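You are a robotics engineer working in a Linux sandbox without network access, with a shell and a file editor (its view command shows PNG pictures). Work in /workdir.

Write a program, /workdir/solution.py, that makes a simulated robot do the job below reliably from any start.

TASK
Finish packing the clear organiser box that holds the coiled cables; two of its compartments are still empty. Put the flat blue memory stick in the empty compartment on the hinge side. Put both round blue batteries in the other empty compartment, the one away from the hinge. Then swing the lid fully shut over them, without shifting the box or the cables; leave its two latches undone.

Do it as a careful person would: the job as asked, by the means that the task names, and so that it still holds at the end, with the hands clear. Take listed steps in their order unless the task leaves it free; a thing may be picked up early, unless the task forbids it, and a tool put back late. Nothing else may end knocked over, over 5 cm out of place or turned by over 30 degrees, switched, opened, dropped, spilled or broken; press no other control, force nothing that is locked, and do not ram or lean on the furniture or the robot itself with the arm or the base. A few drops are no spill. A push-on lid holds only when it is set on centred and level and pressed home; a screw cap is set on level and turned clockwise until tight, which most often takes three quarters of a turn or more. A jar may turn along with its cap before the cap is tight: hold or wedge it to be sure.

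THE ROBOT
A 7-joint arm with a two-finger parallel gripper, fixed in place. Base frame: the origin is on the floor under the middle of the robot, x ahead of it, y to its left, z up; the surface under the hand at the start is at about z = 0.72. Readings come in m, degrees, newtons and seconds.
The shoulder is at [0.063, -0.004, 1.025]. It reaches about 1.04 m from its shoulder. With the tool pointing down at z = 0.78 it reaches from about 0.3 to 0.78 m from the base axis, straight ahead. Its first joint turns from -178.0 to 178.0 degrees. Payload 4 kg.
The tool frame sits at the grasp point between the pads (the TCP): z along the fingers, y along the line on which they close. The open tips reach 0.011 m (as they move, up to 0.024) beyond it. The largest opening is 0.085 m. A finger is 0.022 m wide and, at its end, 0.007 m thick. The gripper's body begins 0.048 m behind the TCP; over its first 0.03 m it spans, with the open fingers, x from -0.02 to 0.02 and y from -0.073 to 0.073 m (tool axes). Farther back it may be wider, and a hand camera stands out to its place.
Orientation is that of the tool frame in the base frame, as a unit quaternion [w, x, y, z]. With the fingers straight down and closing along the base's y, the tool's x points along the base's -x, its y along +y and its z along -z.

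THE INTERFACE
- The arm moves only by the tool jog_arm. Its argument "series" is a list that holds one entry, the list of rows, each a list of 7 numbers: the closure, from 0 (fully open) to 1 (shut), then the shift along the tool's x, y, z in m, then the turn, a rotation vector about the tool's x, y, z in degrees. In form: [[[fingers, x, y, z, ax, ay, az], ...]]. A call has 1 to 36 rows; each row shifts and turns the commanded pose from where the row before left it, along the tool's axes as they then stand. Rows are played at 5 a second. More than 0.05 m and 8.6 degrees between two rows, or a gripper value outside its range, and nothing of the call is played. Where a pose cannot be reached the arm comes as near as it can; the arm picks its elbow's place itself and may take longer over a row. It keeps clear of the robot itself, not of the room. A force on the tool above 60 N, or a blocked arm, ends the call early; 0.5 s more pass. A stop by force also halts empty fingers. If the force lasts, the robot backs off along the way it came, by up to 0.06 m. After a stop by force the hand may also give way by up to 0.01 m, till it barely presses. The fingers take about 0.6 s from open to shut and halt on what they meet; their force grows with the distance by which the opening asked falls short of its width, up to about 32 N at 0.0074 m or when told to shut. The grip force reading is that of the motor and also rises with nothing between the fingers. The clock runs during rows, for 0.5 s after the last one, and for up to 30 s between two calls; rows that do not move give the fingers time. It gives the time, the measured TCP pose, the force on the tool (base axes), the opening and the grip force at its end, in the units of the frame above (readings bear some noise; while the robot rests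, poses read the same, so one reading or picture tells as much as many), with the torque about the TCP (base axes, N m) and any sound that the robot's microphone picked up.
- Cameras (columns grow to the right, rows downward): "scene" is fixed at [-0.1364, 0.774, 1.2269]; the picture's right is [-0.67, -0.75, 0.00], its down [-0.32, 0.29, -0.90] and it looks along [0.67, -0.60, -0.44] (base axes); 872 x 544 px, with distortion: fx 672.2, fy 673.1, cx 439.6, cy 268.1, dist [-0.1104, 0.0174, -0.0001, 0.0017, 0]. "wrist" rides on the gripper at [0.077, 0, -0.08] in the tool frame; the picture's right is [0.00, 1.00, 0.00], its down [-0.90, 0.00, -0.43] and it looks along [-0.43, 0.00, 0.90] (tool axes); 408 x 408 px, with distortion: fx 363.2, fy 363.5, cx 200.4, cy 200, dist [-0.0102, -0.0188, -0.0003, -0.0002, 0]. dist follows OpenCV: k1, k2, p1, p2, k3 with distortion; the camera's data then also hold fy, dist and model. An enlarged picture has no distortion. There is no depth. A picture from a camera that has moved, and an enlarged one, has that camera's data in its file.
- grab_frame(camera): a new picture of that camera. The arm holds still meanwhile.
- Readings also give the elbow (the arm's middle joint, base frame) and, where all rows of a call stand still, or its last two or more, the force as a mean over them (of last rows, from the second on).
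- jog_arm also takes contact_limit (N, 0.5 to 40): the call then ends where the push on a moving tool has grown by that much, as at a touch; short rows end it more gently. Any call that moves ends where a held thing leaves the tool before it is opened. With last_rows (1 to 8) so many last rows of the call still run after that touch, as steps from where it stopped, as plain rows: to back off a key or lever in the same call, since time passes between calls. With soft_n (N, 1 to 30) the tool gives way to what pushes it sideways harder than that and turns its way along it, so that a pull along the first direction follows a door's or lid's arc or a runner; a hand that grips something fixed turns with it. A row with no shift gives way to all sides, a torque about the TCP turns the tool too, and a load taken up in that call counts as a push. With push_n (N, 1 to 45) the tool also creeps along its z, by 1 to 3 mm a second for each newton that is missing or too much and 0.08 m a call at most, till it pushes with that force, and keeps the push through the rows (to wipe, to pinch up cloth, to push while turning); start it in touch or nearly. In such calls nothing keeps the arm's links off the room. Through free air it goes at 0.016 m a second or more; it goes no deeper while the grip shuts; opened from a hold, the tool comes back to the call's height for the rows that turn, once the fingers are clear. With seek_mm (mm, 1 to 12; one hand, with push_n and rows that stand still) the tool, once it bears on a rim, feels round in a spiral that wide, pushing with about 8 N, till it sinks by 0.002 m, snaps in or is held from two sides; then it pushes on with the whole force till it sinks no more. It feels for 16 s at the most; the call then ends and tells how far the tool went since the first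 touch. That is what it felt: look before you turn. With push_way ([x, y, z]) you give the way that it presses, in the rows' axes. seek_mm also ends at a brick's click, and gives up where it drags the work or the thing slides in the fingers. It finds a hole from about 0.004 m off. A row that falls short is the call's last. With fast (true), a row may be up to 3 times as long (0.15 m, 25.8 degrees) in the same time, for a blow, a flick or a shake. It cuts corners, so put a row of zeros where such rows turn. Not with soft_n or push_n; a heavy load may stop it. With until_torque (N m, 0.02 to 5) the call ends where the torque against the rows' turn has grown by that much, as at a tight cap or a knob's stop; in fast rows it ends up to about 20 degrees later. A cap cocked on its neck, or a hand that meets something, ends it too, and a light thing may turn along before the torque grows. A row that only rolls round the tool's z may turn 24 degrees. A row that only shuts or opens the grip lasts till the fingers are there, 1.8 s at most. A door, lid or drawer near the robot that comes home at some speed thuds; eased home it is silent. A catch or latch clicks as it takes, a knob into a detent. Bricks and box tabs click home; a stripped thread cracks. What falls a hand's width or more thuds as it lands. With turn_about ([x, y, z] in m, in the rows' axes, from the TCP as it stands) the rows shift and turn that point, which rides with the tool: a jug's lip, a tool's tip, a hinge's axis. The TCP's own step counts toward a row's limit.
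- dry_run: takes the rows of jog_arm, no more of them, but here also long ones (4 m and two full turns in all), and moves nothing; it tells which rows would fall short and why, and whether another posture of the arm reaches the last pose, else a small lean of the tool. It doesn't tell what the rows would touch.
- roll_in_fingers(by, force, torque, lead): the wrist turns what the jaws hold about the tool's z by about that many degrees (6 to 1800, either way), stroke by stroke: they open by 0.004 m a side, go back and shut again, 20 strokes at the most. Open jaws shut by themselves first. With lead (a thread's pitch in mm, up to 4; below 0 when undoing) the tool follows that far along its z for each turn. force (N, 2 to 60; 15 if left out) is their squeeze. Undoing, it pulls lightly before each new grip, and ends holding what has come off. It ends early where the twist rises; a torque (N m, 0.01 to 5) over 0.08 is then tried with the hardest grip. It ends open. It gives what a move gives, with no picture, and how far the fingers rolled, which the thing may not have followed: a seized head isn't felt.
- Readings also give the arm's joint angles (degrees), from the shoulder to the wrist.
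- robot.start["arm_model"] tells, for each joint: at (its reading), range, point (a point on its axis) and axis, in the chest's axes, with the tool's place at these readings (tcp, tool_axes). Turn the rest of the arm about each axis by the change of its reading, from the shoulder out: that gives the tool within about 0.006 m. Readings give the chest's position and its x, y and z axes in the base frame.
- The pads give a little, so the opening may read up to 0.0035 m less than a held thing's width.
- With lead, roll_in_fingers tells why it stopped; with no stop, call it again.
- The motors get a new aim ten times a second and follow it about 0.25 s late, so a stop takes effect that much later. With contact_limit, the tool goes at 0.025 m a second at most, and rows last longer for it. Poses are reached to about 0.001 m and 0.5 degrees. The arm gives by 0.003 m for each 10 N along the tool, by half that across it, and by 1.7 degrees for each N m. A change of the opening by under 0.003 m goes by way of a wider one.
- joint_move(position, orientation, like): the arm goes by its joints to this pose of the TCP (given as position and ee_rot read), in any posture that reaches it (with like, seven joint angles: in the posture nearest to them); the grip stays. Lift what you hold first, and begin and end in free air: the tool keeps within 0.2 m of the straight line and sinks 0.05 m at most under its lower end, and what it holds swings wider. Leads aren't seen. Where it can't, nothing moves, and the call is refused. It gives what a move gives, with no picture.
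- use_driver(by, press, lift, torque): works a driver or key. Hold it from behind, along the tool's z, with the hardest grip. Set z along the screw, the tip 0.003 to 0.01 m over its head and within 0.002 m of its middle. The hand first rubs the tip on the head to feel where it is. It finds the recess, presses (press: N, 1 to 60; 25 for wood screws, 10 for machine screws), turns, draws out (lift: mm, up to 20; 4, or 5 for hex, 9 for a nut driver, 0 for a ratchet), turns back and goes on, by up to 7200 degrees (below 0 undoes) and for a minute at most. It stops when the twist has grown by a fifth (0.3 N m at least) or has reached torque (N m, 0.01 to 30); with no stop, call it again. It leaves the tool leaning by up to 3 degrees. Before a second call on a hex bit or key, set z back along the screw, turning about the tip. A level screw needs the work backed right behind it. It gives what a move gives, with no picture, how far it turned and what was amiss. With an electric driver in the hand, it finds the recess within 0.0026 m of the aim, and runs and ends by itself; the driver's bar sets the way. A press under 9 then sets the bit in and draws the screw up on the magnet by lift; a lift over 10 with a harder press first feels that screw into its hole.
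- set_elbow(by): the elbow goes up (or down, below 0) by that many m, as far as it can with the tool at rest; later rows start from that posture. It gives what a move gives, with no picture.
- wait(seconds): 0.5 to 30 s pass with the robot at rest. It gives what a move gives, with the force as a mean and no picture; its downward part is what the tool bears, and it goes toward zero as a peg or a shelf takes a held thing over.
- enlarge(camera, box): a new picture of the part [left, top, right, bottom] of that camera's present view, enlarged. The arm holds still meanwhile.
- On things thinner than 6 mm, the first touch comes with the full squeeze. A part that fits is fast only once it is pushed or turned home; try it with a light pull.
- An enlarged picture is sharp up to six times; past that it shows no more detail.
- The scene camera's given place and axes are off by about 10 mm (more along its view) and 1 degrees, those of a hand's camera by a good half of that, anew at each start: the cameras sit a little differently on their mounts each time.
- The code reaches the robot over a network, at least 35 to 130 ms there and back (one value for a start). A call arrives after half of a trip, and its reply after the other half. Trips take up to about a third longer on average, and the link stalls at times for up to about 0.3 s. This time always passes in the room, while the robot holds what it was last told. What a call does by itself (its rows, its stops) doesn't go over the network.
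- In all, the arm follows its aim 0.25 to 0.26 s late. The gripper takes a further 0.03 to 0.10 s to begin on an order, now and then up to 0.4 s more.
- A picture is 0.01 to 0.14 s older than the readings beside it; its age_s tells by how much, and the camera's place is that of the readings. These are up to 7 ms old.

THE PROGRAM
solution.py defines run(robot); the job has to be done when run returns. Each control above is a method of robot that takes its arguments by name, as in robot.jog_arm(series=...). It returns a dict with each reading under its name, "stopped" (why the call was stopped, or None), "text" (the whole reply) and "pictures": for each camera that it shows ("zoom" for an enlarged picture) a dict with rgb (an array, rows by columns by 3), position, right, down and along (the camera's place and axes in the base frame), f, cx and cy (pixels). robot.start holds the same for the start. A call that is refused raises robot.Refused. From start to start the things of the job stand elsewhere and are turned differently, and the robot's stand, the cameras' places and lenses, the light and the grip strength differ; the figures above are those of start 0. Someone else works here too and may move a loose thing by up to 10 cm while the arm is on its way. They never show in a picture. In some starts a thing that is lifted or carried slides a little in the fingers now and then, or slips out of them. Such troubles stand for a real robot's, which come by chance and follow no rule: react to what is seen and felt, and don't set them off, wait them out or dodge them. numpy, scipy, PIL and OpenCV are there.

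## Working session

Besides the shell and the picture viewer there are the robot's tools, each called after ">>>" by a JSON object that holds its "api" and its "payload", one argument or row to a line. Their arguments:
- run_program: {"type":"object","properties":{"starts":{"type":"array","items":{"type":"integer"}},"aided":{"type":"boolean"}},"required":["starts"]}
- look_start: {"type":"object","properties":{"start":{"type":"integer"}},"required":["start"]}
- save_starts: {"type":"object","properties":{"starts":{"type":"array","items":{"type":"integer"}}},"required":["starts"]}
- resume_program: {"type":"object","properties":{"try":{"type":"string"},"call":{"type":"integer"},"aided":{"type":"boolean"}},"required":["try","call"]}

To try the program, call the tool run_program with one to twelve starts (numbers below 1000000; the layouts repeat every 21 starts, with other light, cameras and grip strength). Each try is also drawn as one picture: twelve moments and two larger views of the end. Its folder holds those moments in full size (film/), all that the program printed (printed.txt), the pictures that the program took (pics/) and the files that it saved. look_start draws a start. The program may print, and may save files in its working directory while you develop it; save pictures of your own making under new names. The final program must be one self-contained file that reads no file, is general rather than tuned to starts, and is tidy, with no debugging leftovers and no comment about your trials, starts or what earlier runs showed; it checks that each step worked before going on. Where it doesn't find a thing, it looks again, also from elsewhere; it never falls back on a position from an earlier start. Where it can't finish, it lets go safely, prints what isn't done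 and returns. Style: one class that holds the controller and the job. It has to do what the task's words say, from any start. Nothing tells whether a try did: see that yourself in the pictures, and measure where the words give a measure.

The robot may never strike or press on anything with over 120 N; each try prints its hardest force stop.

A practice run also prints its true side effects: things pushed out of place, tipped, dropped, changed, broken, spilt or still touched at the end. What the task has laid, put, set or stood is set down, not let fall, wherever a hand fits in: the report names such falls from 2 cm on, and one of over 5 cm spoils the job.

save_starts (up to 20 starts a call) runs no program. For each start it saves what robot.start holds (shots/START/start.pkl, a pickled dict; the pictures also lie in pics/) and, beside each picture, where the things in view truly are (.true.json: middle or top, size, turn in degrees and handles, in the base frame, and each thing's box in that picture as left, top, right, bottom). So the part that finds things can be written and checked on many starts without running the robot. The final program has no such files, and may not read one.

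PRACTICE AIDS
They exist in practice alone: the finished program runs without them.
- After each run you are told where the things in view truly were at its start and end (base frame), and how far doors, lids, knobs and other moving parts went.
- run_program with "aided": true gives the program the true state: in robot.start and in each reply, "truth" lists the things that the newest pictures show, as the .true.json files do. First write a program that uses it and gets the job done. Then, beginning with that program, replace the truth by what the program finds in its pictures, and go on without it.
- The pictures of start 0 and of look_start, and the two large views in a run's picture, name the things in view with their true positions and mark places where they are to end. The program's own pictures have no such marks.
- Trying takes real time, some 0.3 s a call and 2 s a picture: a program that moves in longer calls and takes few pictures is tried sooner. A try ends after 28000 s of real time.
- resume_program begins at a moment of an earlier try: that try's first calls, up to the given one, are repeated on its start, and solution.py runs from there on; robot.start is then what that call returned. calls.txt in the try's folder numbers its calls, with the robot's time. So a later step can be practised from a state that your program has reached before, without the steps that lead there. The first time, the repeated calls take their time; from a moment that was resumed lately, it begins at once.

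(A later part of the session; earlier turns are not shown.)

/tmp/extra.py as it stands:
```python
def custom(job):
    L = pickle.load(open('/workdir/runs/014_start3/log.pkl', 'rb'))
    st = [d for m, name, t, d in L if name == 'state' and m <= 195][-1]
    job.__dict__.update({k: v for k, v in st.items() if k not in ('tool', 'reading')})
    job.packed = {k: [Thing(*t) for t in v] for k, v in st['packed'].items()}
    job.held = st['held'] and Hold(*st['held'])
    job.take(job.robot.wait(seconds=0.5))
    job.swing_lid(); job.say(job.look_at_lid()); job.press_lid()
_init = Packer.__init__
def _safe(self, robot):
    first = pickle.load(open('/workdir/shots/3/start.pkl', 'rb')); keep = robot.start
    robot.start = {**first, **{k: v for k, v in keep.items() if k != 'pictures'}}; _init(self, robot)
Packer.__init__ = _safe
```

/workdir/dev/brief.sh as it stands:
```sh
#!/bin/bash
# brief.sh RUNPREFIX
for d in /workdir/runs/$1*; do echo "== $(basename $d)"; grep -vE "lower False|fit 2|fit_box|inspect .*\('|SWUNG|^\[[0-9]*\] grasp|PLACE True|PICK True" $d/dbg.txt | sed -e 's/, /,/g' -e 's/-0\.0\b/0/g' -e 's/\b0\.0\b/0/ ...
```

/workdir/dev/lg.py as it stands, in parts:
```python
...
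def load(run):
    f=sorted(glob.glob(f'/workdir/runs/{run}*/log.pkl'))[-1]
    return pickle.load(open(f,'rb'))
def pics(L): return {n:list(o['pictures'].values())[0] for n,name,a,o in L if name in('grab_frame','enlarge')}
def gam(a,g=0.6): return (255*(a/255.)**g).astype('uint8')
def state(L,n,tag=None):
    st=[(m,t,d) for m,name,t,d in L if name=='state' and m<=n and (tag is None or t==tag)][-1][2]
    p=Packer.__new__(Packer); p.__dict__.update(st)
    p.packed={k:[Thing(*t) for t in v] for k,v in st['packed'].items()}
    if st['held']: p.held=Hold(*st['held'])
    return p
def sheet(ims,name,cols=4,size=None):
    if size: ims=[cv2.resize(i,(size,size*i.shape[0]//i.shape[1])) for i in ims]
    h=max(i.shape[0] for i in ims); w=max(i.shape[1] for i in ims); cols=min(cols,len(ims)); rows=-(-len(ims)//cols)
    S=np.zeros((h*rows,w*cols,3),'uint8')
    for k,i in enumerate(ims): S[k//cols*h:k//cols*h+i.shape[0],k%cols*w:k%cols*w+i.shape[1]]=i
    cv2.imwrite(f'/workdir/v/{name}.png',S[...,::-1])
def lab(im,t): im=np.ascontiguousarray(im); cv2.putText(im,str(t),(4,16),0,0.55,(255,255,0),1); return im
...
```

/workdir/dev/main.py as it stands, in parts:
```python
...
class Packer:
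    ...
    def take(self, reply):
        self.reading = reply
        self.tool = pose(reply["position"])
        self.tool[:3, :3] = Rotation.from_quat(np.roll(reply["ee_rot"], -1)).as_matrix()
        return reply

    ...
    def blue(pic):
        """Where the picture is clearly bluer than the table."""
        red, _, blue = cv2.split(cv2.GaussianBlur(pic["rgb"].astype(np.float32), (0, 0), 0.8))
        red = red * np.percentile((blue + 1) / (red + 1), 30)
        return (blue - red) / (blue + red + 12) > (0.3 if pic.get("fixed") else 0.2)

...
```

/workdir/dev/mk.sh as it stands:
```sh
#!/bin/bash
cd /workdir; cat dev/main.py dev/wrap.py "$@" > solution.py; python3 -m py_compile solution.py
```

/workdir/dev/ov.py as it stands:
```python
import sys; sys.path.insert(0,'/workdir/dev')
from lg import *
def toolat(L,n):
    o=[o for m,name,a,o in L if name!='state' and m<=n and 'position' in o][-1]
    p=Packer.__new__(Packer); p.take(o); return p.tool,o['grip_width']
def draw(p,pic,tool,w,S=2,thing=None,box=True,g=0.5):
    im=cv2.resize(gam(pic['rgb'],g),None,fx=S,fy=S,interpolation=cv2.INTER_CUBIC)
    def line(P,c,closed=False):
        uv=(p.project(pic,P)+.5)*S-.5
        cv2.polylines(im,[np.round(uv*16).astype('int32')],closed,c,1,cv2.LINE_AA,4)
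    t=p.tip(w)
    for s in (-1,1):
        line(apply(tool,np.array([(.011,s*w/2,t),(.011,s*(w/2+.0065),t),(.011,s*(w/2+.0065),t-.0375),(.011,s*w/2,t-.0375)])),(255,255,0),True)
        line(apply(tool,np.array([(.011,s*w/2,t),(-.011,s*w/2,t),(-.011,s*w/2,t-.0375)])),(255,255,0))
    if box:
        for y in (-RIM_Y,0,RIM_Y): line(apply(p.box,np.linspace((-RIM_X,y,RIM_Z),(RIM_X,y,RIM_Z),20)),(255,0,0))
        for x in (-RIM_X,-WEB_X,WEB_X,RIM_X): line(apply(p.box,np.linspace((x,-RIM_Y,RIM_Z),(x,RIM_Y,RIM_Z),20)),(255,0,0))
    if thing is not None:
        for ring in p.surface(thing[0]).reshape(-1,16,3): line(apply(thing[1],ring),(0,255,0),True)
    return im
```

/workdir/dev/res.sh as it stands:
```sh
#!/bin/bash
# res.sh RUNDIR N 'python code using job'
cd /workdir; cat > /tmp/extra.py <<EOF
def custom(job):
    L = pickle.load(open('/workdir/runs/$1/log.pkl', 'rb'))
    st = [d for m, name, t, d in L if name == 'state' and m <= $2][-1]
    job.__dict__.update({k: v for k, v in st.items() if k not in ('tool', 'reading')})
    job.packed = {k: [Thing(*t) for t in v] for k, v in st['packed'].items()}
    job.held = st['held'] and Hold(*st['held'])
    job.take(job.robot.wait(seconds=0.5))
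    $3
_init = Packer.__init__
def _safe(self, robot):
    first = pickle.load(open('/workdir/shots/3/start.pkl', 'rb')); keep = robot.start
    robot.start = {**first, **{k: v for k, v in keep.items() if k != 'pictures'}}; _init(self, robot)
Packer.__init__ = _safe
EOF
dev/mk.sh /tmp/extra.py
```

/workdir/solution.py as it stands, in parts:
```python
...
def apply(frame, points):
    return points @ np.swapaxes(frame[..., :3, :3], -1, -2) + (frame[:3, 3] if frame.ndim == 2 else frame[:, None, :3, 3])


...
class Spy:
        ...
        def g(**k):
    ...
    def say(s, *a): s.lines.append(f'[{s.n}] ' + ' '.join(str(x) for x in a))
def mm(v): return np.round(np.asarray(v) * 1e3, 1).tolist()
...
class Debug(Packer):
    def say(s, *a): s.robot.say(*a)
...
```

>>> {"api": "run_program", "payload": {
  "starts": [0,1,2,4,5,8],
  "aided": true
}}

```text
start 0: the program ran to its end; ended at 348 s after 217 calls; force stops 0; side effects: none; picture: runs/016_start0/film.png
truly, at the start (base frame, m): usb stick middle [0.31, 0.378, 0.724], turned -145.0 degrees; organiser box back right compartment top [0.413, 0.501, 0.722], turned -45.0 degrees; aa battery middle [0.448, 0.305, 0.727], turned -39.0 degrees; organiser box front right compartment top [0.369, 0.456, 0.722], turned -45.0 degrees; aa battery middle [0.651, 0.091, 0.727], turned -74.0 degrees; organiser box lid middle [0.393, 0.575, 0.813], turned to 87.8 degrees (shut 0.0, open 200.0); right organiser box latch middle [0.428, 0.532, 0.887], turned to 88.0 degrees (shut 0.0, open 110.0); marker pen middle [0.28, 0.321, 0.729], turned -45.0 degrees; left organiser box latch middle [0.349, 0.611, 0.887], turned to 88.0 degrees (shut 0.0, open 110.0); coiled ivory cable small plug middle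 [0.312, 0.479, 0.733], turned -136.0 degrees; coiled ivory cable wide plug middle [0.339, 0.512, 0.734], turned -115.0 degrees; back middle coiled white cable wide plug middle [0.375, 0.524, 0.741], turned 141.0 degrees; coiled ivory cable middle [0.319, 0.505, 0.727]; clear organiser box middle [0.342, 0.525, 0.733], turned -45.0 degrees; back middle coiled white cable middle [0.367, 0.549, 0.727]; front left coiled white cable wide plug middle [0.262, 0.541, 0.734], turned 75.0 degrees
truly, at the end (base frame, m): usb stick middle [0.413, 0.504, 0.727], turned 4.0 degrees; organiser box back right compartment top [0.414, 0.502, 0.722], turned -45.0 degrees; aa battery middle [0.372, 0.464, 0.729], turned 109.0 degrees; organiser box front right compartment top [0.37, 0.458, 0.722], turned -45.0 degrees; aa battery middle [0.357, 0.452, 0.729], turned -71.0 degrees; organiser box lid middle [0.345, 0.528, 0.753], turned to -0.0 degrees (shut 0.0, open 200.0); right organiser box latch middle [0.332, 0.436, 0.75], turned to 88.0 degrees (shut 0.0, open 110.0); left organiser box latch middle [0.253, 0.516, 0.75], turned to 88.0 degrees (shut 0.0, open 110.0); coiled ivory cable small plug middle [0.313, 0.481, 0.733], turned -137.0 degrees; coiled ivory cable wide plug middle [0.34, 0.514, 0.734], turned -116.0 degrees; coiled ivory cable middle [0.32, 0.507, 0.727]; back middle coiled white cable wide plug middle [0.377, 0.525, 0.739], turned 141.0 degrees; front left coiled white cable wide plug middle [0.265, 0.544, 0.734], turned 77.0 degrees; clear organiser box middle [0.344, 0.527, 0.733], turned -45.0 degrees; front left coiled white cable middle [0.278, 0.554, 0.727]; front left coiled white cable small plug middle [0.277, 0.58, 0.734], turned 68.0 degrees
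truly, parts that move: organiser box lid turns from 0 (shut) to 200 (open) degrees: 87.8 at the start, -0 to 88.4 on the way, -0 at the end; right organiser box latch turns from 0 (shut) to 110 (open) degrees: 88 at the start, 88 to 88 on the way, 88 at the end; left organiser box latch turns from 0 (shut) to 110 (open) degrees: 88 at the start, 88 to 88 on the way, 88 at the end
The stick and both batteries are packed and the lid is shut.

start 1: the program ran to its end; ended at 245 s after 194 calls; force stops 0; side effects: none; picture: runs/016_start1/film.png
truly, at the start (base frame, m): usb stick middle [0.607, 0.372, 0.724], turned -152.0 degrees; organiser box back right compartment top [0.228, 0.547, 0.722], turned 0.0 degrees; aa battery middle [0.366, 0.404, 0.727], turned -161.0 degrees; organiser box front right compartment top [0.228, 0.484, 0.722], turned 0.0 degrees; aa battery middle [0.512, 0.429, 0.727], turned 33.0 degrees; organiser box lid middle [0.161, 0.585, 0.813], turned to 87.8 degrees (shut 0.0, open 200.0); marker pen middle [0.261, 0.325, 0.729], turned 0.0 degrees; right organiser box latch middle [0.217, 0.579, 0.887], turned to 88.0 degrees (shut 0.0, open 110.0); left organiser box latch middle [0.105, 0.579, 0.887], turned to 88.0 degrees (shut 0.0, open 110.0)
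truly, at the end (base frame, m): usb stick middle [0.231, 0.545, 0.731], turned 165.0 degrees; organiser box back right compartment top [0.228, 0.547, 0.722], turned 0.0 degrees; aa battery middle [0.366, 0.404, 0.727], turned -161.0 degrees; organiser box front right compartment top [0.228, 0.484, 0.722], turned 0.0 degrees; aa battery middle [0.512, 0.429, 0.727], turned 33.0 degrees; organiser box lid middle [0.161, 0.585, 0.813], turned to 87.8 degrees (shut 0.0, open 200.0)
truly, parts that move: organiser box lid turns from 0 (shut) to 200 (open) degrees: 87.8 at the start, 87.8 to 87.8 on the way, 87.8 at the end; right organiser box latch turns from 0 (shut) to 110 (open) degrees: 88 at the start, 88 to 88 on the way, 88 at the end; left organiser box latch turns from 0 (shut) to 110 (open) degrees: 88 at the start, 88 to 88 on the way, 88 at the end
Stopped: no further stick was found. Not done: packing the memory stick, packing the first battery, packing the second battery, shutting the lid.

start 2: the program ran to its end; ended at 318 s after 227 calls; force stops 0; side effects: none; picture: runs/016_start2/film.png
truly, at the start (base frame, m): usb stick middle [0.597, 0.071, 0.724], turned 1.0 degrees; organiser box back right compartment top [0.547, 0.335, 0.722], turned -90.0 degrees; aa battery middle [0.662, 0.138, 0.727], turned -87.0 degrees; organiser box front right compartment top [0.484, 0.335, 0.722], turned -90.0 degrees; aa battery middle [0.425, 0.22, 0.727], turned 26.0 degrees; organiser box lid middle [0.585, 0.402, 0.813], turned to 87.7 degrees (shut 0.0, open 200.0); right organiser box latch middle [0.579, 0.346, 0.887], turned to 88.0 degrees (shut 0.0, open 110.0); marker pen middle [0.325, 0.302, 0.729], turned -90.0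 degrees; left organiser box latch middle [0.579, 0.458, 0.887], turned to 88.0 degrees (shut 0.0, open 110.0)
truly, at the end (base frame, m): usb stick middle [0.55, 0.336, 0.727], turned -43.0 degrees; organiser box back right compartment top [0.55, 0.335, 0.722], turned -90.0 degrees; aa battery middle [0.468, 0.336, 0.729], turned -86.0 degrees; organiser box front right compartment top [0.487, 0.335, 0.722], turned -90.0 degrees; aa battery middle [0.493, 0.339, 0.729], turned 93.0 degrees; organiser box lid middle [0.518, 0.402, 0.753], turned to 0.0 degrees (shut 0.0, open 200.0); coiled ivory cable wide plug middle [0.506, 0.403, 0.747], turned -132.0 degrees; right organiser box latch middle [0.444, 0.346, 0.75], turned to 88.0 degrees (shut 0.0, open 110.0); left organiser box latch middle [0.444, 0.458, 0.75], turned to 88.0 degrees (shut 0.0, open 110.0); coiled ivory cable small plug middle [0.462, 0.393, 0.733], turned 177.0 degrees; coiled ivory cable middle [0.486, 0.402, 0.727]; back middle coiled white cable wide plug middle [0.536, 0.397, 0.734], turned 42.0 degrees; clear organiser box middle [0.516, 0.402, 0.733], turned -90.0 degrees; front left coiled white cable wide plug middle [0.471, 0.47, 0.734], turned 31.0 degrees; front left coiled white cable middle [0.488, 0.467, 0.727]; front left coiled white cable small plug middle [0.505, 0.487, 0.734], turned 25.0 degrees
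truly, parts that move: organiser box lid turns from 0 (shut) to 200 (open) degrees: 87.7 at the start, -0 to 87.7 on the way, 0 at the end; right organiser box latch turns from 0 (shut) to 110 (open) degrees: 88 at the start, 88 to 88 on the way, 88 at the end; left organiser box latch turns from 0 (shut) to 110 (open) degrees: 88 at the start, 88 to 88 on the way, 88 at the end; right bench drawer slides from 0 (shut) to 360 (open) mm: 0 at the start, 0 to 0 on the way, 0 at the end
The stick and both batteries are packed and the lid is shut.

start 4: the program ran to its end; ended at 376 s after 243 calls; force stops 0; side effects: none; picture: runs/016_start4/film.png
truly, at the start (base frame, m): usb stick middle [0.224, 0.463, 0.724], turned 138.0 degrees; organiser box back right compartment top [0.084, 0.546, 0.722], turned 0.0 degrees; aa battery middle [0.236, 0.634, 0.727], turned -84.0 degrees; organiser box front right compartment top [0.084, 0.483, 0.722], turned 0.0 degrees; aa battery middle [0.489, 0.37, 0.727], turned 160.0 degrees; organiser box lid middle [0.017, 0.585, 0.813], turned to 87.9 degrees (shut 0.0, open 200.0)
truly, at the end (base frame, m): usb stick middle [0.087, 0.548, 0.727], turned 134.0 degrees; organiser box back right compartment top [0.084, 0.546, 0.722], turned 0.0 degrees; aa battery middle [0.091, 0.492, 0.729], turned -178.0 degrees; organiser box front right compartment top [0.084, 0.483, 0.722], turned 0.0 degrees; aa battery middle [0.198, 0.463, 0.727], turned 174.0 degrees; organiser box lid middle [0.017, 0.585, 0.813], turned to 88.2 degrees (shut 0.0, open 200.0); right organiser box latch middle [0.073, 0.58, 0.887], turned to 88.0 degrees (shut 0.0, open 110.0); left organiser box latch middle [-0.039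, 0.58, 0.887], turned to 88.0 degrees (shut 0.0, open 110.0); coiled ivory cable small plug middle [0.027, 0.459, 0.734], turned -93.0 degrees; marker pen middle [0.117, 0.325, 0.729], turned 0.0 degrees; coiled ivory cable wide plug middle [0.022, 0.501, 0.734], turned -69.0 degrees; back middle coiled white cable wide plug middle [0.025, 0.534, 0.734], turned 134.0 degrees; coiled ivory cable middle [0.014, 0.482, 0.727]; clear organiser box middle [0.017, 0.513, 0.733], turned 0.0 degrees; back middle coiled white cable middle [0.019, 0.549, 0.728]; back middle coiled white cable small plug middle [-0.002, 0.558, 0.741], turned 131.0 degrees
truly, parts that move: organiser box lid turns from 0 (shut) to 200 (open) degrees: 87.9 at the start, 87.9 to 88.2 on the way, 88.2 at the end; right organiser box latch turns from 0 (shut) to 110 (open) degrees: 88 at the start, 88 to 88 on the way, 88 at the end; left organiser box latch turns from 0 (shut) to 110 (open) degrees: 88 at the start, 88 to 88 on the way, 88 at the end; right bench drawer slides from 0 (shut) to 360 (open) mm: 0 at the start, 0 to 0 on the way, 0 at the end
Stopped: the battery does not go into its compartment. Not done: packing the second battery, shutting the lid.

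start 5: the program ran to its end; ended at 342 s after 212 calls; force stops 0; side effects: none; picture: runs/016_start5/film.png
truly, at the start (base frame, m): usb stick middle [0.417, 0.361, 0.724], turned -131.0 degrees; organiser box back right compartment top [0.123, 0.596, 0.722], turned 0.0 degrees; aa battery middle [0.122, 0.683, 0.727], turned -84.0 degrees; organiser box front right compartment top [0.123, 0.533, 0.722], turned 0.0 degrees; aa battery middle [0.49, 0.352, 0.727], turned -76.0 degrees; organiser box lid middle [0.056, 0.635, 0.813], turned to 87.9 degrees (shut 0.0, open 200.0); marker pen middle [0.156, 0.375, 0.729], turned 0.0 degrees; right organiser box latch middle [0.112, 0.629, 0.887], turned to 88.0 degrees (shut 0.0, open 110.0); coiled ivory cable small plug middle [0.066, 0.509, 0.734], turned -92.0 degrees
truly, at the end (base frame, m): usb stick middle [0.125, 0.597, 0.727], turned 132.0 degrees; organiser box back right compartment top [0.123, 0.596, 0.722], turned 0.0 degrees; aa battery middle [0.122, 0.683, 0.727], turned -84.0 degrees; organiser box front right compartment top [0.123, 0.533, 0.722], turned 0.0 degrees; aa battery middle [0.49, 0.352, 0.727], turned -76.0 degrees; organiser box lid middle [0.056, 0.635, 0.813], turned to 87.9 degrees (shut 0.0, open 200.0); right organiser box latch middle [0.112, 0.629, 0.887], turned to 88.0 degrees (shut 0.0, open 110.0); left organiser box latch middle [0.0, 0.629, 0.887], turned to 88.0 degrees (shut 0.0, open 110.0); back middle coiled white cable small plug middle [0.037, 0.609, 0.74], turned 129.0 degrees; back middle coiled white cable wide plug middle [0.061, 0.583, 0.734], turned 130.0 degrees; back middle coiled white cable middle [0.058, 0.599, 0.728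]; coiled ivory cable wide plug middle [0.061, 0.551, 0.734], turned -68.0 degrees; clear organiser box middle [0.056, 0.563, 0.733], turned 0.0 degrees; back left coiled white cable wide plug middle [0.007, 0.593, 0.734], turned -151.0 degrees; coiled ivory cable middle [0.053, 0.532, 0.727]; coiled ivory cable small plug middle [0.066, 0.509, 0.734], turned -92.0 degrees
truly, parts that move: organiser box lid turns from 0 (shut) to 200 (open) degrees: 87.9 at the start, 87.9 to 87.9 on the way, 87.9 at the end; right organiser box latch turns from 0 (shut) to 110 (open) degrees: 88 at the start, 88 to 88 on the way, 88 at the end; left organiser box latch turns from 0 (shut) to 110 (open) degrees: 88 at the start, 88 to 88 on the way, 88 at the end
Stopped: the battery could not be packed. Not done: packing the first battery, packing the second battery, shutting the lid.

start 8: the program ran to its end; ended at 349 s after 225 calls; force stops 0; side effects: none; picture: runs/016_start8/film.png
truly, at the start (base frame, m): usb stick middle [0.285, 0.392, 0.724], turned 79.0 degrees; organiser box back right compartment top [0.267, 0.56, 0.722], turned 0.0 degrees; aa battery middle [0.386, 0.438, 0.727], turned 163.0 degrees; organiser box front right compartment top [0.267, 0.497, 0.722], turned 0.0 degrees; aa battery middle [0.725, 0.515, 0.727], turned -147.0 degrees; organiser box lid middle [0.2, 0.598, 0.813], turned to 87.6 degrees (shut 0.0, open 200.0); marker pen middle [0.3, 0.338, 0.729], turned 0.0 degrees
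truly, at the end (base frame, m): usb stick middle [0.268, 0.561, 0.727], turned -48.0 degrees; organiser box back right compartment top [0.267, 0.563, 0.722], turned 0.0 degrees; aa battery middle [0.273, 0.509, 0.729], turned 170.0 degrees; organiser box front right compartment top [0.267, 0.5, 0.722], turned 0.0 degrees; aa battery middle [0.271, 0.489, 0.729], turned -18.0 degrees; organiser box lid middle [0.2, 0.532, 0.753], turned to -0.0 degrees (shut 0.0, open 200.0); right organiser box latch middle [0.256, 0.458, 0.75], turned to 88.0 degrees (shut 0.0, open 110.0); left organiser box latch middle [0.144, 0.458, 0.75], turned to 88.0 degrees (shut 0.0, open 110.0); coiled ivory cable small plug middle [0.211, 0.476, 0.733], turned -91.0 degrees; coiled ivory cable wide plug middle [0.206, 0.518, 0.734], turned -69.0 degrees; coiled ivory cable middle [0.197, 0.499, 0.727]; front left coiled white cable wide plug middle [0.133, 0.486, 0.733], turned 123.0 degrees; clear organiser box middle [0.2, 0.53, 0.733], turned 0.0 degrees; back middle coiled white cable wide plug middle [0.205, 0.55, 0.734], turned 132.0 degrees; front left coiled white cable middle [0.135, 0.502, 0.727]; back left coiled white cable wide plug middle [0.15, 0.562, 0.734], turned -146.0 degrees
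truly, parts that move: organiser box lid turns from 0 (shut) to 200 (open) degrees: 87.6 at the start, -0 to 87.7 on the way, -0 at the end; right organiser box latch turns from 0 (shut) to 110 (open) degrees: 88 at the start, 88 to 88 on the way, 88 at the end; left organiser box latch turns from 0 (shut) to 110 (open) degrees: 88 at the start, 88 to 88 on the way, 88 at the end; right bench drawer slides from 0 (shut) to 360 (open) mm: 0 at the start, 0 to 0 on the way, 0 at the end
The stick and both batteries are packed and the lid is shut.
```

```bash
cd /workdir; dev/brief.sh 016_start1 ; dev/brief.sh 016_start4 | tail -n +4 | head -60
```

```text
== 016_start1
[16] lid [ 0.65 88.  ]
[16] lid [ 0.08 71.  ]
[18] measure_box True ([161.3,514.9,718.9],[0.2,0,0],88.0,0.0668,[5.3,6.7,-12.4,-3.7,-0.9,-0.8])
[48]   fit 1 stick [0.4,-0.3,0.1] [-0.4,0] misfit 0.2
[54]   lower True [-0.2,-0.6,3.5] 0.0306
[57]   fit 1 stick [0,0,0] [0,0] misfit 0.3
[58] release 0.62 ([64.2,31.4,9.5],[-131.0,0.8,-16.5]) tool [45.6,-12.1,-163.1] gaps [4.1,9.9,3.9] true-est [-0.2,0.5,1.3] tilt 1 est 0
[61]   fit 1 stick [0.2,-0.9,1.6] [-1.0,-0.9] misfit 1.2
[63]   fit 1 stick [0.3,-0.8,0.8] [-0.9,1.1] misfit 1.1
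[65]   fit 1 stick [0.5,-0.8,0.3] [-0.7,0.4] misfit 1.0
[65] release 0.96 ([64.6,31.4,8.8],[-131.0,4.5,-12.0]) tool [47.3,-15.8,-167.6] gaps [4.5,10.1,4.0] true-est [-1.0,1.2,0.5] tilt 16 est -1
[67] STOP stopped in row 1: the held thing left the tool; the commanded pose is now the measured one
[67]   lower True [0.1,0.3,33.9] 0
[67] PLACE False [62.6,43.1,-10.2,101.3,2.8,17.0,-22.4]
[76] STOCK {'stick': [],'battery': []}
[16] measure_box True ([17.4,514.6,719.9],[0,0,0],88.0,0.0668,[1.5,-2.0,1.1,-5.8,-3.3,-9.9])
[30]   fit 1 stick [-0.2,0.2,0.1] [0.4,-0.2] misfit 0.2
[35]   lower True [0.5,-0.2,2.3] 0.0315
[38]   fit 1 stick [-0.3,0,-0.1] [0,0] misfit 0.3
[39] release 0.22 ([69.0,31.4,9.0],[132.5,-5.3,-3.0]) tool [-46.3,26.9,-176.6] gaps [4.6,10.2,4.4] true-est [0.6,0,0.1] tilt 0 est 0
[42]   fit 1 stick [-0.3,0,2.8] [-0.3,-4.7] misfit 0.7
[44]   fit 1 stick [0.1,0,2.1] [-0.4,-3.9] misfit 0.8
[46]   fit 1 stick [0,-0.2,2.1] [-0.4,-3.8] misfit 0.8
[46] release 0.46 ([68.3,31.4,10.6],[131.7,-9.0,-2.2]) tool [-47.1,26.8,-177.5] gaps [4.9,10.1,4.3] true-est [0,0.7,-1.5] tilt 6 est 9
[64] STOCK {'stick': [([68.8,33.0,4.5],[134.1,0,0])],'battery': []}
[80]   fit 1 battery [-1.7,0.5,-1.2] [-0.4,-0.8] misfit 0.4
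[85]   lower True [0.1,-0.1,2.7] 0.0276
[88]   fit 1 battery [-0.4,0,0] [0,-0.1] misfit 0.9
[89] release 2.08 ([66.8,-25.4,9.1],[151.5,0,-1.4]) tool [151.8,-11.9,178.5] gaps [4.1,32.0,5.8] true-est [0.5,0.3,0.3] tilt 1 est 0
[92]   fit 1 battery [8.4,-0.1,-4.5] [-0.2,-57.1] misfit 0.6
[94]   fit 1 battery [8.4,-0.2,-4.6] [-0.1,-57.1] misfit 0.6
[96]   fit 1 battery [8.4,0,-4.8] [-0.2,-57.5] misfit 0.7
[96] release 2.17 ([66.8,-25.4,10.3],[180.0,-3.0,-8.9]) tool [171.7,42.0,168.2] gaps [4.0,33.5,6.2] true-est [-1.5,-0.3,8.8] tilt 1 est 58
[96] release 2.17 ([66.8,-25.4,10.3],[180.0,-3.0,-8.9]) tool [171.7,42.0,168.2] gaps [4.0,33.5,6.2] true-est [-1.5,-0.3,8.8] tilt 1 est 58
[99]   fit 1 battery [-8.0,-0.5,1.1] [0.6,14.8] misfit 0.5
[101]   fit 1 battery [-9.1,-0.2,0.6] [0.1,14.2] misfit 0.6
[103]   fit 1 battery [-9.0,-0.2,0.6] [0.1,13.9] misfit 0.6
[103] release 1.81 ([66.8,-24.7,9.1],[-177.0,0,-7.4]) tool [178.6,31.4,171.5] gaps [4.1,35.3,6.2] true-est [5.5,0,10.4] tilt 56 est -10
[111]   lower True [0.4,0.1,4.0] 0.0142
[112] release 0.98 ([66.8,-21.7,9.1],[-15.0,0,7.4]) tool [-10.2,31.4,-171.1] gaps [4.0,46.6,5.5] true-est [5.2,0,9.9] tilt 45 est -0
[115]   fit 1 battery [-0.4,-0.5,3.8] [-0.2,21.0] misfit 0.5
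[117]   fit 1 battery [-0.6,-0.7,3.5] [0.4,20.1] misfit 0.8
[119]   fit 1 battery [-0.6,-0.7,3.5] [0.4,20.1] misfit 0.8
[119] release 1.3 ([68.3,-22.4,10.4],[-4.5,3.0,13.5]) tool [-1.9,14.3,-165.8] gaps [3.7,43.7,4.4] true-est [3.3,1.0,8.1] tilt 46 est -20
[138] STOCK {'stick': [([68.9,33.0,4.4],[134.1,0,0])],'battery': [([74.1,-23.7,7.1],[1.5,0,0])]}
[141] inspect [236.7,628.7] None
[155]   fit 1 battery [4.7,-0.1,-1.7] [-0.2,1.6] misfit 0.8
[160]   lower True [1.0,0,2.7] 0.0274
[163]   fit 1 battery [0.7,0,0.2] [0,0.2] misfit 1.8
[164] release 1.0 ([64.5,-34.6,16.8],[-0.7,0,1.5]) tool [179.0,12.2,178.5] gaps [4.4,32.5,4.5] true-est [-0.8,0,0.3] tilt 1 est -0
[167]   fit 1 battery [2.6,-0.1,-2.1] [0.1,0.6] misfit 0.4
[167] release 0.64 ([66.0,-35.0,15.3],[-3.0,0,0]) tool [176.9,12.8,180.0] gaps [4.5,29.2,5.7] true-est [-4.2,0.4,2.5] tilt 2 est -1
[173]   lower True [-0.7,0.5,3.3] 0.014
[174] release 0.64 ([66.0,-35.0,15.3],[-3.0,0,0]) tool [176.9,12.8,180.0] gaps [4.5,29.2,5.7] true-est [-3.4,0,2.3] tilt 1 est -0
[179]   fit 1 battery [1.3,0,-0.9] [0,-0.9] misfit 0.4
[179] release 0.45 ([66.8,-35.4,14.1],[-5.3,0,0]) tool [174.6,11.9,-180.0] gaps [4.4,28.3,5.9] true-est [-5.2,0.4,2.8] tilt 2 est 1
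[185]   lower True [-0.1,0.3,3.4] 0.014
[186] release 0.45 ([66.8,-35.4,14.1],[-5.3,0,0]) tool [174.6,11.9,-180.0] gaps [4.4,28.3,5.9] true-est [-5.1,-0.1,3.0] tilt 1 est 0
[191]   fit 1 battery [0.7,-0.1,-0.6] [0,-0.3] misfit 0.4
[191] release 0.37 ([65.3,-36.1,14.1],[-6.0,6.0,-3.8]) tool [174.6,5.5,-176.2] gaps [4.5,23.9,4.5] true-est [-5.8,-0.1,3.8] tilt 1 est 0
[196]   lower True [0.3,0.4,6.7] 0.014
[197] release 0.37 ([65.3,-36.1,14.1],[-6.0,6.0,-3.8]) tool [174.6,5.5,-176.2] gaps [4.5,23.9,4.5] true-est [-5.8,0.7,3.5] tilt 7 est -6
[202]   fit 1 battery [0.6,-0.2,-0.3] [-0.1,-0.3] misfit 0.4
[202] release 0.33 ([66.8,-36.1,13.7],[-6.0,6.0,-4.5]) tool [174.8,5.2,-175.5] gaps [4.9,22.7,5.7] true-est [-6.9,0,3.8] tilt 7 est -6
[207]   lower True [-0.6,0.3,7.2] 0.014
[208] release 0.33 ([66.8,-36.1,13.7],[-6.0,6.0,-4.5]) tool [174.8,5.2,-175.5] gaps [4.9,22.7,5.7] true-est [-6.5,0.4,3.2] tilt 8 est -6
[213]   fit 1 battery [-0.5,0.2,-0.7] [-0.1,1.3] misfit 0.4
[213] release 0.37 ([67.5,-35.4,13.2],[-6.0,-3.0,0.8]) tool [173.8,15.5,179.2] gaps [4.5,28.5,5.1] true-est [-6.2,0,3.2] tilt 9 est -8
[219]   lower True [-0.4,1.1,3.7] 0.014
[220] release 0.37 ([67.5,-35.4,13.2],[-6.0,-3.0,0.8]) tool [173.8,15.5,179.2] gaps [4.5,28.5,5.1] true-est [-5.7,0.8,4.0] tilt 3 est 3
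[223]   fit 1 battery [-30.0,2.6,15.6] [-2.3,-18.7] misfit 1.9
[225]   fit 1 battery [0.3,0.1,0.1] [0,0.3] misfit 0.3
[225] release 0.37 ([67.5,-35.4,13.2],[-6.0,-3.0,0.8]) tool [173.8,15.8,179.2] gaps [4.4,28.5,5.1] true-est [-5.9,-0.3,3.8] tilt 3 est 2
[233]   lower True [-0.6,0.6,4.0] 0.014
[240]   lower True [-0.3,0.2,28.3] 0.014
```

```bash
cd /workdir; cat > dev/hand.py <<'E'
import sys; sys.path.insert(0,'/workdir/dev')
from ov import *
L=load(sys.argv[1]);P=pics(L);ims=[]
for n in map(int,sys.argv[2:]):
    p=state(L,n); t,w=toolat(L,n)
    im=cv2.resize(gam(P[n]['rgb'],.5),None,fx=2,fy=2,interpolation=cv2.INTER_CUBIC)
    m=cv2.resize(p.blue(P[n]).astype('u1'),None,fx=2,fy=2,interpolation=0)
    cv2.drawContours(im,cv2.findContours(m,cv2.RETR_LIST,cv2.CHAIN_APPROX_NONE)[0],-1,(255,0,255),1)
    ims.append(lab(im[280:760,250:570].copy(),n))
sheet(ims,'s',5)
E
python3 dev/hand.py 016_start4 88 92 99 115 155 163 167 179 202 223; python3 - <<'E'
import sys; sys.path.insert(0,'/workdir/dev')
from ov import *
L=load('016_start1')
for n,name,a,o in L:
    if name=='jog_arm' and 52<n<70:
        t,w=toolat(L,n); T=[x for x in o['truth'] if x['name']=='usb stick'][0]
        print(n,o['clock'],(t[:3,3]*1e3).round(0),w,o['grip_force'],(np.array(T['centre']-t[:3,3])@t[:3,:3]*1e3).round(1),T.get('tilt'),T['yaw'],T.get('foot_top_z'),np.degrees(np.arccos(-t[2,2])).round(0))
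E
```

```text
53 85.0 [609. 372. 747.] 0.0306 0.0 [-6.2 -0.9 21.9] 0 -152.0 [0.72, 0.729] 12.0
54 86.4 [609. 372. 745.] 0.0306 0.1 [-6.  -0.9 20.6] 0 -152.0 [0.72, 0.729] 12.0
55 87.2 [609. 372. 746.] 0.0306 0.2 [-6.5 -0.9 21.5] 0 -152.0 [0.72, 0.729] 12.0
56 88.2 [609. 372. 747.] 0.0177 38.8 [-6.8  0.  20.7] 1 -151.0 [0.72, 0.729] 12.0
58 90.1 [608. 372. 788.] 0.0177 38.5 [-6.5  0.5 21. ] 1 -151.0 [0.761, 0.771] 12.0
59 95.5 [233. 545. 790.] 0.0177 39.1 [-6.7  0.  21.7] 16 -131.0 [0.761, 0.776] 21.0
60 96.5 [233. 545. 790.] 0.0177 39.2 [-6.1  0.7 21.5] 16 -131.0 [0.761, 0.776] 21.0
62 98.0 [232. 525. 795.] 0.0177 38.8 [-6.   0.2 21.7] 16 -131.0 [0.766, 0.781] 21.0
64 99.6 [251. 524. 810.] 0.0177 39.2 [-6.3  0.5 21.6] 16 -131.0 [0.781, 0.796] 21.0
66 102.0 [231. 544. 790.] 0.0 30.8 [-15.3  12.2  55.8] 90 165.0 [0.722, 0.74] 20.0
67 102.7 [231. 544. 790.] 0.0 31.6 [-15.1  12.1  55.8] 90 165.0 [0.722, 0.74] 20.0
68 103.9 [231. 544. 821.] 0.0 31.3 [-23.3  18.2  84.8] 90 165.0 [0.722, 0.74] 20.0
69 105.5 [230. 544. 934.] 0.0 31.1 [-53.8  42.7 190.6] 90 165.0 [0.722, 0.74] 20.0
```

View /workdir/v/s.png

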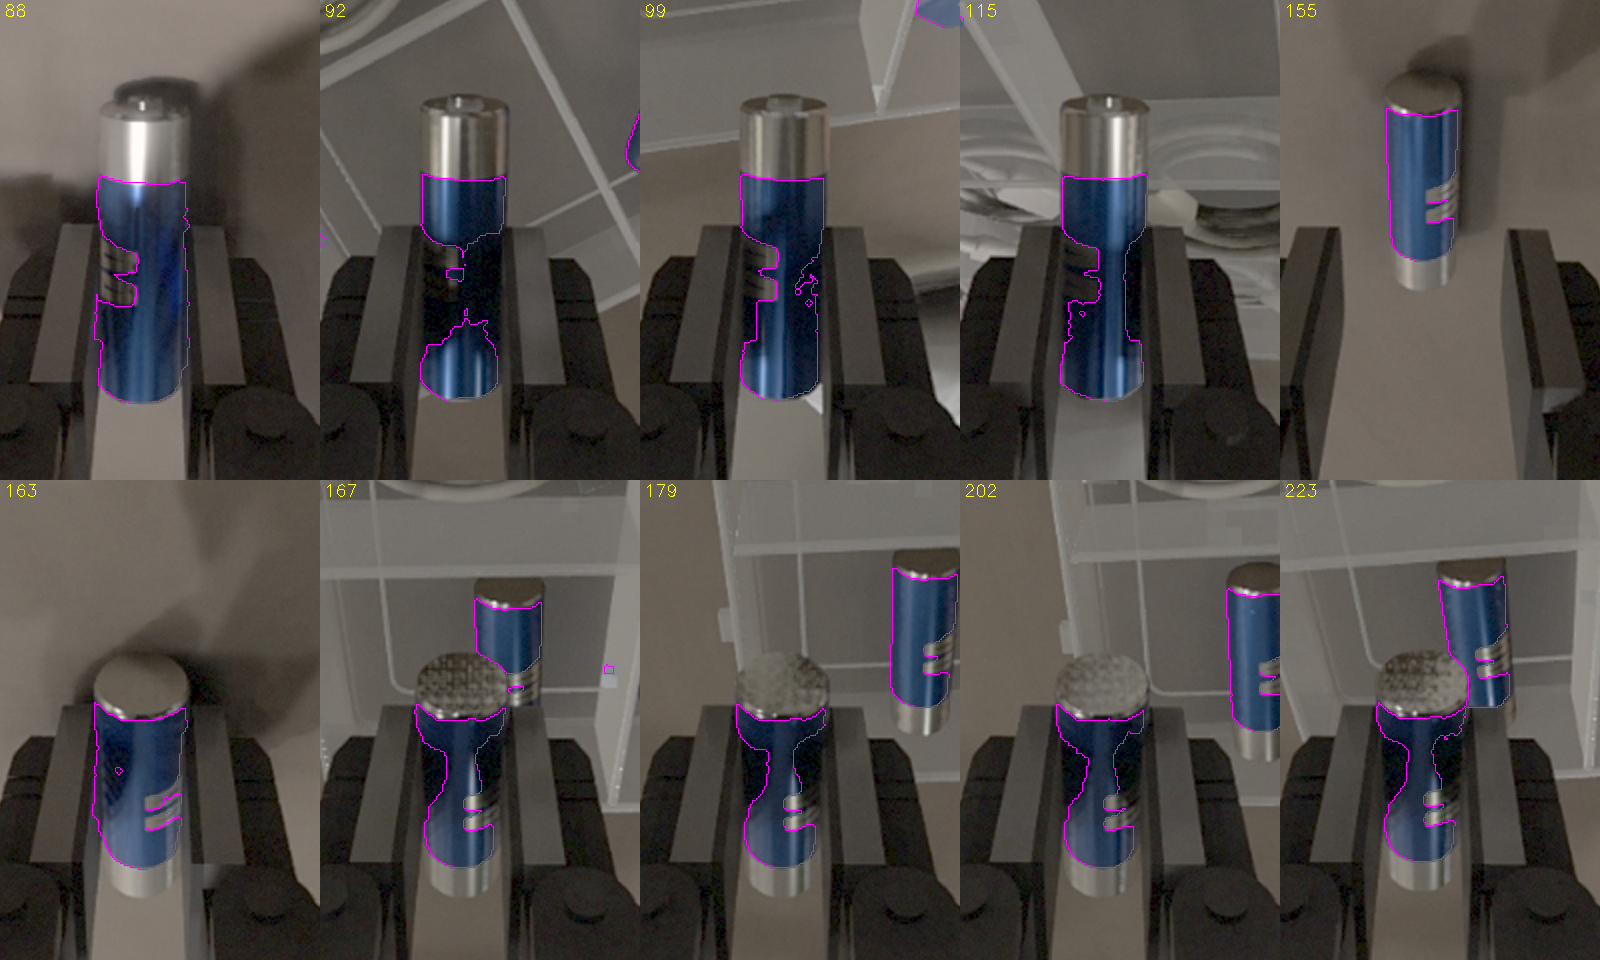

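```bash
cd /workdir; cat > dev/slides.py <<'E'
import sys,glob; sys.path.insert(0,'/workdir/dev')
from ov import *
for f in sorted(sum((glob.glob(f'/workdir/runs/{r}*/log.pkl') for r in sys.argv[1:]),[])):
    L=pickle.load(open(f,'rb')); ref=None; out=[]
    for n,name,a,o in L:
        if name!='jog_arm' or 'truth' not in o: continue
        p=Packer.__new__(Packer); p.take(o); t=p.tool
        shut=a['series'][0][-1][0]>.99
        T=[x for x in o['truth'] if x['name'] in('usb stick','aa battery')]
        if not shut or not T:
            if ref is not None: out.append(f"({k} {o['clock']-t0:.0f}s)")
            ref=None; continue
        x=min(T,key=lambda x:np.linalg.norm(x['centre']-t[:3,3])); v=np.array(x['centre']-t[:3,3])@t[:3,:3]*1e3
        if ref is None:
            if o['grip_width']>.005: ref=v; k=x['name'][:3]; t0=o['clock']
            continue
        if o['grip_width']<.005: out.append(f"[{n} LOST {k} after {o['clock']-t0:.0f}s at {x['centre']} tilt {x.get('tilt')}]"); ref=None; continue
        if np.abs(v-ref).max()>2: out.append(f"[{n} slide {k} {(v-ref).round(1)} tilt {x.get('tilt')} w {o['grip_width']} after {o['clock']-t0:.0f}s]"); ref=v
    print(f.split('/')[-2],*out)
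E
python3 dev/slides.py 011 013 014 016; for s in 0 2 5 8; do dev/brief.sh 016_start$s | grep -vE "fit 1|lid \[|lower True|release" | head -16; done
```

```text
011_start3 (usb 27s)
013_start3 (usb 29s) (aa  76s)
014_start3 (usb 26s) (aa  18s) (aa  17s)
016_start0 (usb 26s) (aa  27s) (aa  26s)
016_start1 [66 LOST usb after 14s at [0.231, 0.545, 0.731] tilt 90]
016_start2 (usb 19s) (aa  29s) (aa  22s)
016_start4 (usb 22s) (aa  59s) [237 slide aa  [0.5 0.6 2.1] tilt 2 w 0.014 after 106s] (aa  112s)
016_start5 (usb 28s)
016_start8 (usb 28s) (aa  21s) (aa  50s)
== 016_start0
[16] measure_box True ([344.1,525.6,719.6],[-44.7,0,0],88.0,0.0668,[0.8,4.1,4.3,4.4,6.9,6.8])
[53] MOVED clear organiser box ([0.342,0.525,0.733],-45.0) ([0.342,0.524,0.733],-45.0)
[67] STOCK {'stick': [([64.9,32.6,5.0],[49.5,0,0])],'battery': []}
[117] STOCK {'stick': [([65.1,32.3,5.4],[49.5,0,0])],'battery': [([65.2,-26.0,8.0],[-26.4,0,0])]}
[120] inspect [314.6,381.1] None
[123] inspect [452.1,302.1] None
[130] inspect [352.1,492.7] None
[133] inspect [388.4,534.6] None
[186] STOCK {'stick': [([64.6,32.1,4.6],[49.5,0,0])],'battery': [([64.8,-33.8,7.0],[45.1,0,0]),([64.8,-33.8,7.0],[45.1,0,0])]}
[197] MOVED clear organiser box ([0.342,0.524,0.733],-45.0) ([0.343,0.525,0.733],-45.0)
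[198] MOVED clear organiser box ([0.343,0.525,0.733],-45.0) ([0.344,0.527,0.733],-45.0)
[198] SOUND ['heard: thud']
[215] STOP stopped in row 3: the held thing left the tool; the commanded pose is now the measured one
[217] PRESS True
== 016_start2
[18] measure_box True ([515.0,401.5,719.7],[-90.0,0,0],88.0,0.0668,[5.6,0,2.7,-0.1,3.2,-4.2])
[82] STOCK {'stick': [([65.8,31.8,4.7],[46.3,0,0])],'battery': []}
[130] MOVED clear organiser box ([0.513,0.402,0.733],-90.0) ([0.514,0.402,0.733],-90.0)
[140] STOCK {'stick': [([66.0,32.0,4.9],[46.3,0,0])],'battery': [([63.3,-26.2,7.5],[-1.4,0,0])]}
[143] inspect [430.6,222.2] None
[194] STOCK {'stick': [([66.2,32.1,4.9],[46.5,0,0])],'battery': [([65.7,-48.7,7.4],[-176.3,0,0]),([63.6,-23.3,7.5],[2.2,0,0])]}
[207] MOVED clear organiser box ([0.514,0.402,0.733],-90.0) ([0.514,0.401,0.733],-90.0)
[208] MOVED clear organiser box ([0.514,0.401,0.733],-90.0) ([0.515,0.401,0.733],-90.0)
[208] SOUND ['heard: thud']
[223] MOVED clear organiser box ([0.515,0.401,0.733],-90.0) ([0.516,0.402,0.733],-90.0)
[225] STOP stopped in row 3: the held thing left the tool; the commanded pose is now the measured one
[227] PRESS True
== 016_start5
[18] measure_box True ([55.9,564.5,718.5],[0.3,0,0],88.0,0.0668,[2.2,-4.7,-1.0,-3.3,6.9,4.8])
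[31] inspect [-178.4,801.3] None
[82] STOCK {'stick': [([68.1,32.1,4.4],[131.7,0,0])],'battery': []}
[96] PICK False 0.0271 [74.7,76.7,4.2,24.7,-26.4,88.7,-153.8] t 149.1
[112] PICK False 0.0269 [74.8,77.1,4.7,23.8,-26.7,89.5,-154.1] t 175.3
[128] PICK False 0.0268 [74.8,77.1,4.9,23.9,-26.9,89.5,-154.0] t 201.3
[144] PICK False 0.0274 [74.9,77.5,4.9,23.1,-26.9,89.6,-154.5] t 227.6
[160] PICK False 0.0272 [75.3,77.0,6.7,24.3,-28.2,89.4,-153.8] t 254.8
[176] PICK False 0.0278 [75.2,77.3,6.4,23.2,-28.0,90.0,-154.0] t 281.9
[192] PICK False 0.0273 [75.4,76.8,7.7,24.8,-29.4,89.1,-153.7] t 308.9
[208] PICK False 0.0267 [75.5,76.7,8.1,24.7,-30.0,89.2,-153.2] t 336.1
== 016_start8
[18] measure_box True ([200.7,527.7,719.9],[-0.2,0,0],88.0,0.0668,[0.8,1.7,-5.7,-0.9,-5.6,-2.3])
[70] STOCK {'stick': [([67.9,28.7,4.8],[-47.9,0,0])],'battery': []}
[120] STOCK {'stick': [([67.7,28.4,4.5],[-48.0,0,0])],'battery': [([72.8,-27.8,7.1],[-14.1,0,0])]}
[123] inspect [379.8,439.2] None
[126] inspect [308.4,364.2] None
[129] inspect [284.1,385.1] None
[193] STOCK {'stick': [([68.2,28.7,5.0],[-48.0,0,0])],'battery': [([72.9,-33.3,7.4],[0.3,0,0]),([72.9,-33.3,7.4],[0.3,0,0])]}
[205] MOVED clear organiser box ([0.2,0.526,0.733],0) ([0.2,0.529,0.733],0)
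[206] MOVED clear organiser box ([0.2,0.529,0.733],0) ([0.2,0.53,0.733],0)
[206] SOUND ['heard: thud']
[225] PRESS True
```

```bash
cd /workdir; grep -n "lid \[" runs/016_start8/dbg.txt; python3 - <<'E'
import sys; sys.path.insert(0,'/workdir/dev')
from ov import *
for r,a,b in (('016_start8',200,208),('016_start0',193,200),('016_start2',202,210)):
  L=load(r);p=state(L,a)
  for n,name,x,o in L:
    if name=='jog_arm' and a<n<b:
        t,w=toolat(L,n); g=np.linalg.inv(p.box)@t; tip=apply(g,np.array([[0,s*w/2,p.tip(w)] for s in(-1,1)])); tip=tip[np.argmin(tip[:,1])]
        print(n,len(x['series'][0]),(tip*1e3).round(1),Rotation.from_matrix(g[:3,:3]).as_euler('XYZ',True).round(1),w,[(t['now'],t['pivot']) for t in o['truth'] if 'lid' in t['name']])
E
cat > /tmp/step.py <<'E'
_follow = Packer.follow
def stepwise(s, poses, *a, **k):
    if not (isinstance(poses, np.ndarray) and len(poses) > 5): return _follow(s, poses, *a, **k)
    rows = s.rows(poses, 0.04, 8.0)
    for i in range(0, len(rows), 2):
        o = s.take(s.robot.jog_arm(series=[rows[i:i + 2]])); w = o['grip_width']; g = np.linalg.inv(s.box) @ s.tool
        tip = apply(g, np.array([[0, q * w / 2, s.tip(w)] for q in (-1, 1)])); tip = tip[np.argmin(tip[:, 1])]
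        s.say(mm(tip), [(t['now'], t['pivot']) for t in o['truth'] if 'lid' in t['name']], o['wrist_force'])
    return True
Packer.follow = stepwise
E
dev/res.sh 016_start8 198 'job.swing_lid()'; cat /tmp/step.py >> solution.py
```

```text
2:[16] lid [ 0.59 88.  ]
3:[16] lid [7.0e-02 7.2e+01]
85:[198] lid [ 0.6 88. ]
90:[215] lid [ 0.19 77.  ]
201 22 [  0.   35.  179.8] [-1.781e+02 -1.520e+01 -1.000e-01] 0.0459 [(87.7, [0.2, 0.594, 0.747])]
202 2 [  1.1  32.3 182.8] [-1.78e+02 -1.52e+01 -1.00e-01] 0.0459 [(87.7, [0.2, 0.594, 0.747])]
203 2 [1.00e-01 3.26e+01 1.83e+02] [-178.1  -14.7    0.3] 0.0463 [(87.7, [0.2, 0.594, 0.747])]
204 14 [  0.4  34.7 127.2] [-1.779e+02 -1.510e+01 -1.000e-01] 0.0458 [(87.7, [0.2, 0.594, 0.747])]
205 31 [  1.4 -52.4  46.2] [-150.1  -15.1   -0.3] 0.0466 [(12.5, [0.2, 0.597, 0.747])]
206 16 [ -1.5 -64.9  35.5] [-150.   -14.9    0.3] 0.0461 [(-0.0, [0.2, 0.597, 0.747])]
207 9 [ -0.4 -78.5  33.1] [-150.   -14.9    0.3] 0.0461 [(-0.0, [0.2, 0.597, 0.747])]
194 27 [  3.7  34.8 185.1] [-178.7   15.2 -179.7] 0.0459 [(88.4, [0.39, 0.572, 0.747])]
195 2 [ -0.5  35.5 183.2] [-179.2   14.7  179.8] 0.0459 [(88.4, [0.39, 0.572, 0.747])]
196 14 [ -1.   37.3 129. ] [-179.3   15.4 -179.6] 0.0459 [(88.4, [0.39, 0.572, 0.747])]
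197 31 [  0.8 -53.4  47.9] [-150.1   14.8 -179.9] 0.0459 [(12.9, [0.391, 0.573, 0.747])]
198 16 [ -0.5 -64.1  33. ] [-149.8   15.2  179.9] 0.0459 [(-0.0, [0.392, 0.574, 0.747])]
199 10 [  0.2 -77.8  33.5] [-149.9   14.8 -179.9] 0.0459 [(-0.0, [0.392, 0.574, 0.747])]
203 2 [-1.000e-01  3.300e+01  1.792e+02] [-178.2   -0.2  179.9] 0.0457 [(87.6, [0.581, 0.402, 0.747])]
204 2 [  0.3  33.8 180.5] [-177.9    0.2 -179.7] 0.0457 [(87.6, [0.581, 0.402, 0.747])]
205 2 [ -0.   32.8 179.3] [-177.9    0.2  179.8] 0.0457 [(87.6, [0.581, 0.402, 0.747])]
206 14 [  1.1  35.9 125. ] [-177.9    0.2  179.8] 0.0457 [(87.6, [0.581, 0.402, 0.747])]
207 31 [ -1.  -48.7  46.9] [-140.2    0.  -179.8] 0.0457 [(13.9, [0.582, 0.402, 0.747])]
208 16 [  0.  -62.9  31.2] [-1.395e+02  1.000e-01 -1.798e+02] 0.0457 [(-0.0, [0.582, 0.401, 0.747])]
209 9 [ -0.4 -76.2  31.7] [-140.    -0.3 -180. ] 0.0457 [(-0.0, [0.582, 0.401, 0.747])]
```

>>> {"api": "resume_program", "payload": {
  "try": "016_start8",
  "call": 198,
  "aided": true
}}

```text
start 8: the program ran to its end; ended at 337 s after 32 calls; force stops 0; side effects: none; picture: runs/017_start8/film.png
truly, at the start (base frame, m): usb stick middle [0.285, 0.392, 0.724], turned 79.0 degrees; organiser box back right compartment top [0.267, 0.56, 0.722], turned 0.0 degrees; aa battery middle [0.386, 0.438, 0.727], turned 163.0 degrees; organiser box front right compartment top [0.267, 0.497, 0.722], turned 0.0 degrees; aa battery middle [0.725, 0.515, 0.727], turned -147.0 degrees; organiser box lid middle [0.2, 0.598, 0.813], turned to 87.6 degrees (shut 0.0, open 200.0); marker pen middle [0.3, 0.338, 0.729], turned 0.0 degrees
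truly, at the end (base frame, m): usb stick middle [0.267, 0.56, 0.727], turned -47.0 degrees; organiser box back right compartment top [0.267, 0.563, 0.722], turned 0.0 degrees; aa battery middle [0.272, 0.51, 0.729], turned 168.0 degrees; organiser box front right compartment top [0.267, 0.5, 0.722], turned 0.0 degrees; aa battery middle [0.269, 0.486, 0.729], turned -13.0 degrees; organiser box lid middle [0.2, 0.531, 0.753], turned to -0.0 degrees (shut 0.0, open 200.0); right organiser box latch middle [0.255, 0.458, 0.75], turned to 88.0 degrees (shut 0.0, open 110.0); left organiser box latch middle [0.143, 0.458, 0.75], turned to 88.0 degrees (shut 0.0, open 110.0); coiled ivory cable small plug middle [0.211, 0.475, 0.733], turned -91.0 degrees; coiled ivory cable wide plug middle [0.206, 0.518, 0.734], turned -69.0 degrees; coiled ivory cable middle [0.197, 0.499, 0.727]; front left coiled white cable wide plug middle [0.132, 0.486, 0.733], turned 122.0 degrees; clear organiser box middle [0.2, 0.53, 0.733], turned 0.0 degrees; front left coiled white cable middle [0.134, 0.502, 0.727]; back middle coiled white cable wide plug middle [0.205, 0.55, 0.734], turned 132.0 degrees; front left coiled white cable small plug middle [0.115, 0.524, 0.734], turned 99.0 degrees
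truly, parts that move: organiser box lid turns from 0 (shut) to 200 (open) degrees: 87.6 at the start, -0 to 87.7 on the way, -0 at the end; right bench drawer slides from 0 (shut) to 360 (open) mm: 0 at the start, 0 to 0 on the way, 0 at the end; left organiser box latch turns from 0 (shut) to 110 (open) degrees: 88 at the start, 88 to 88 on the way, 88 at the end; right organiser box latch turns from 0 (shut) to 110 (open) degrees: 88 at the start, 88 to 88 on the way, 88 at the end
```

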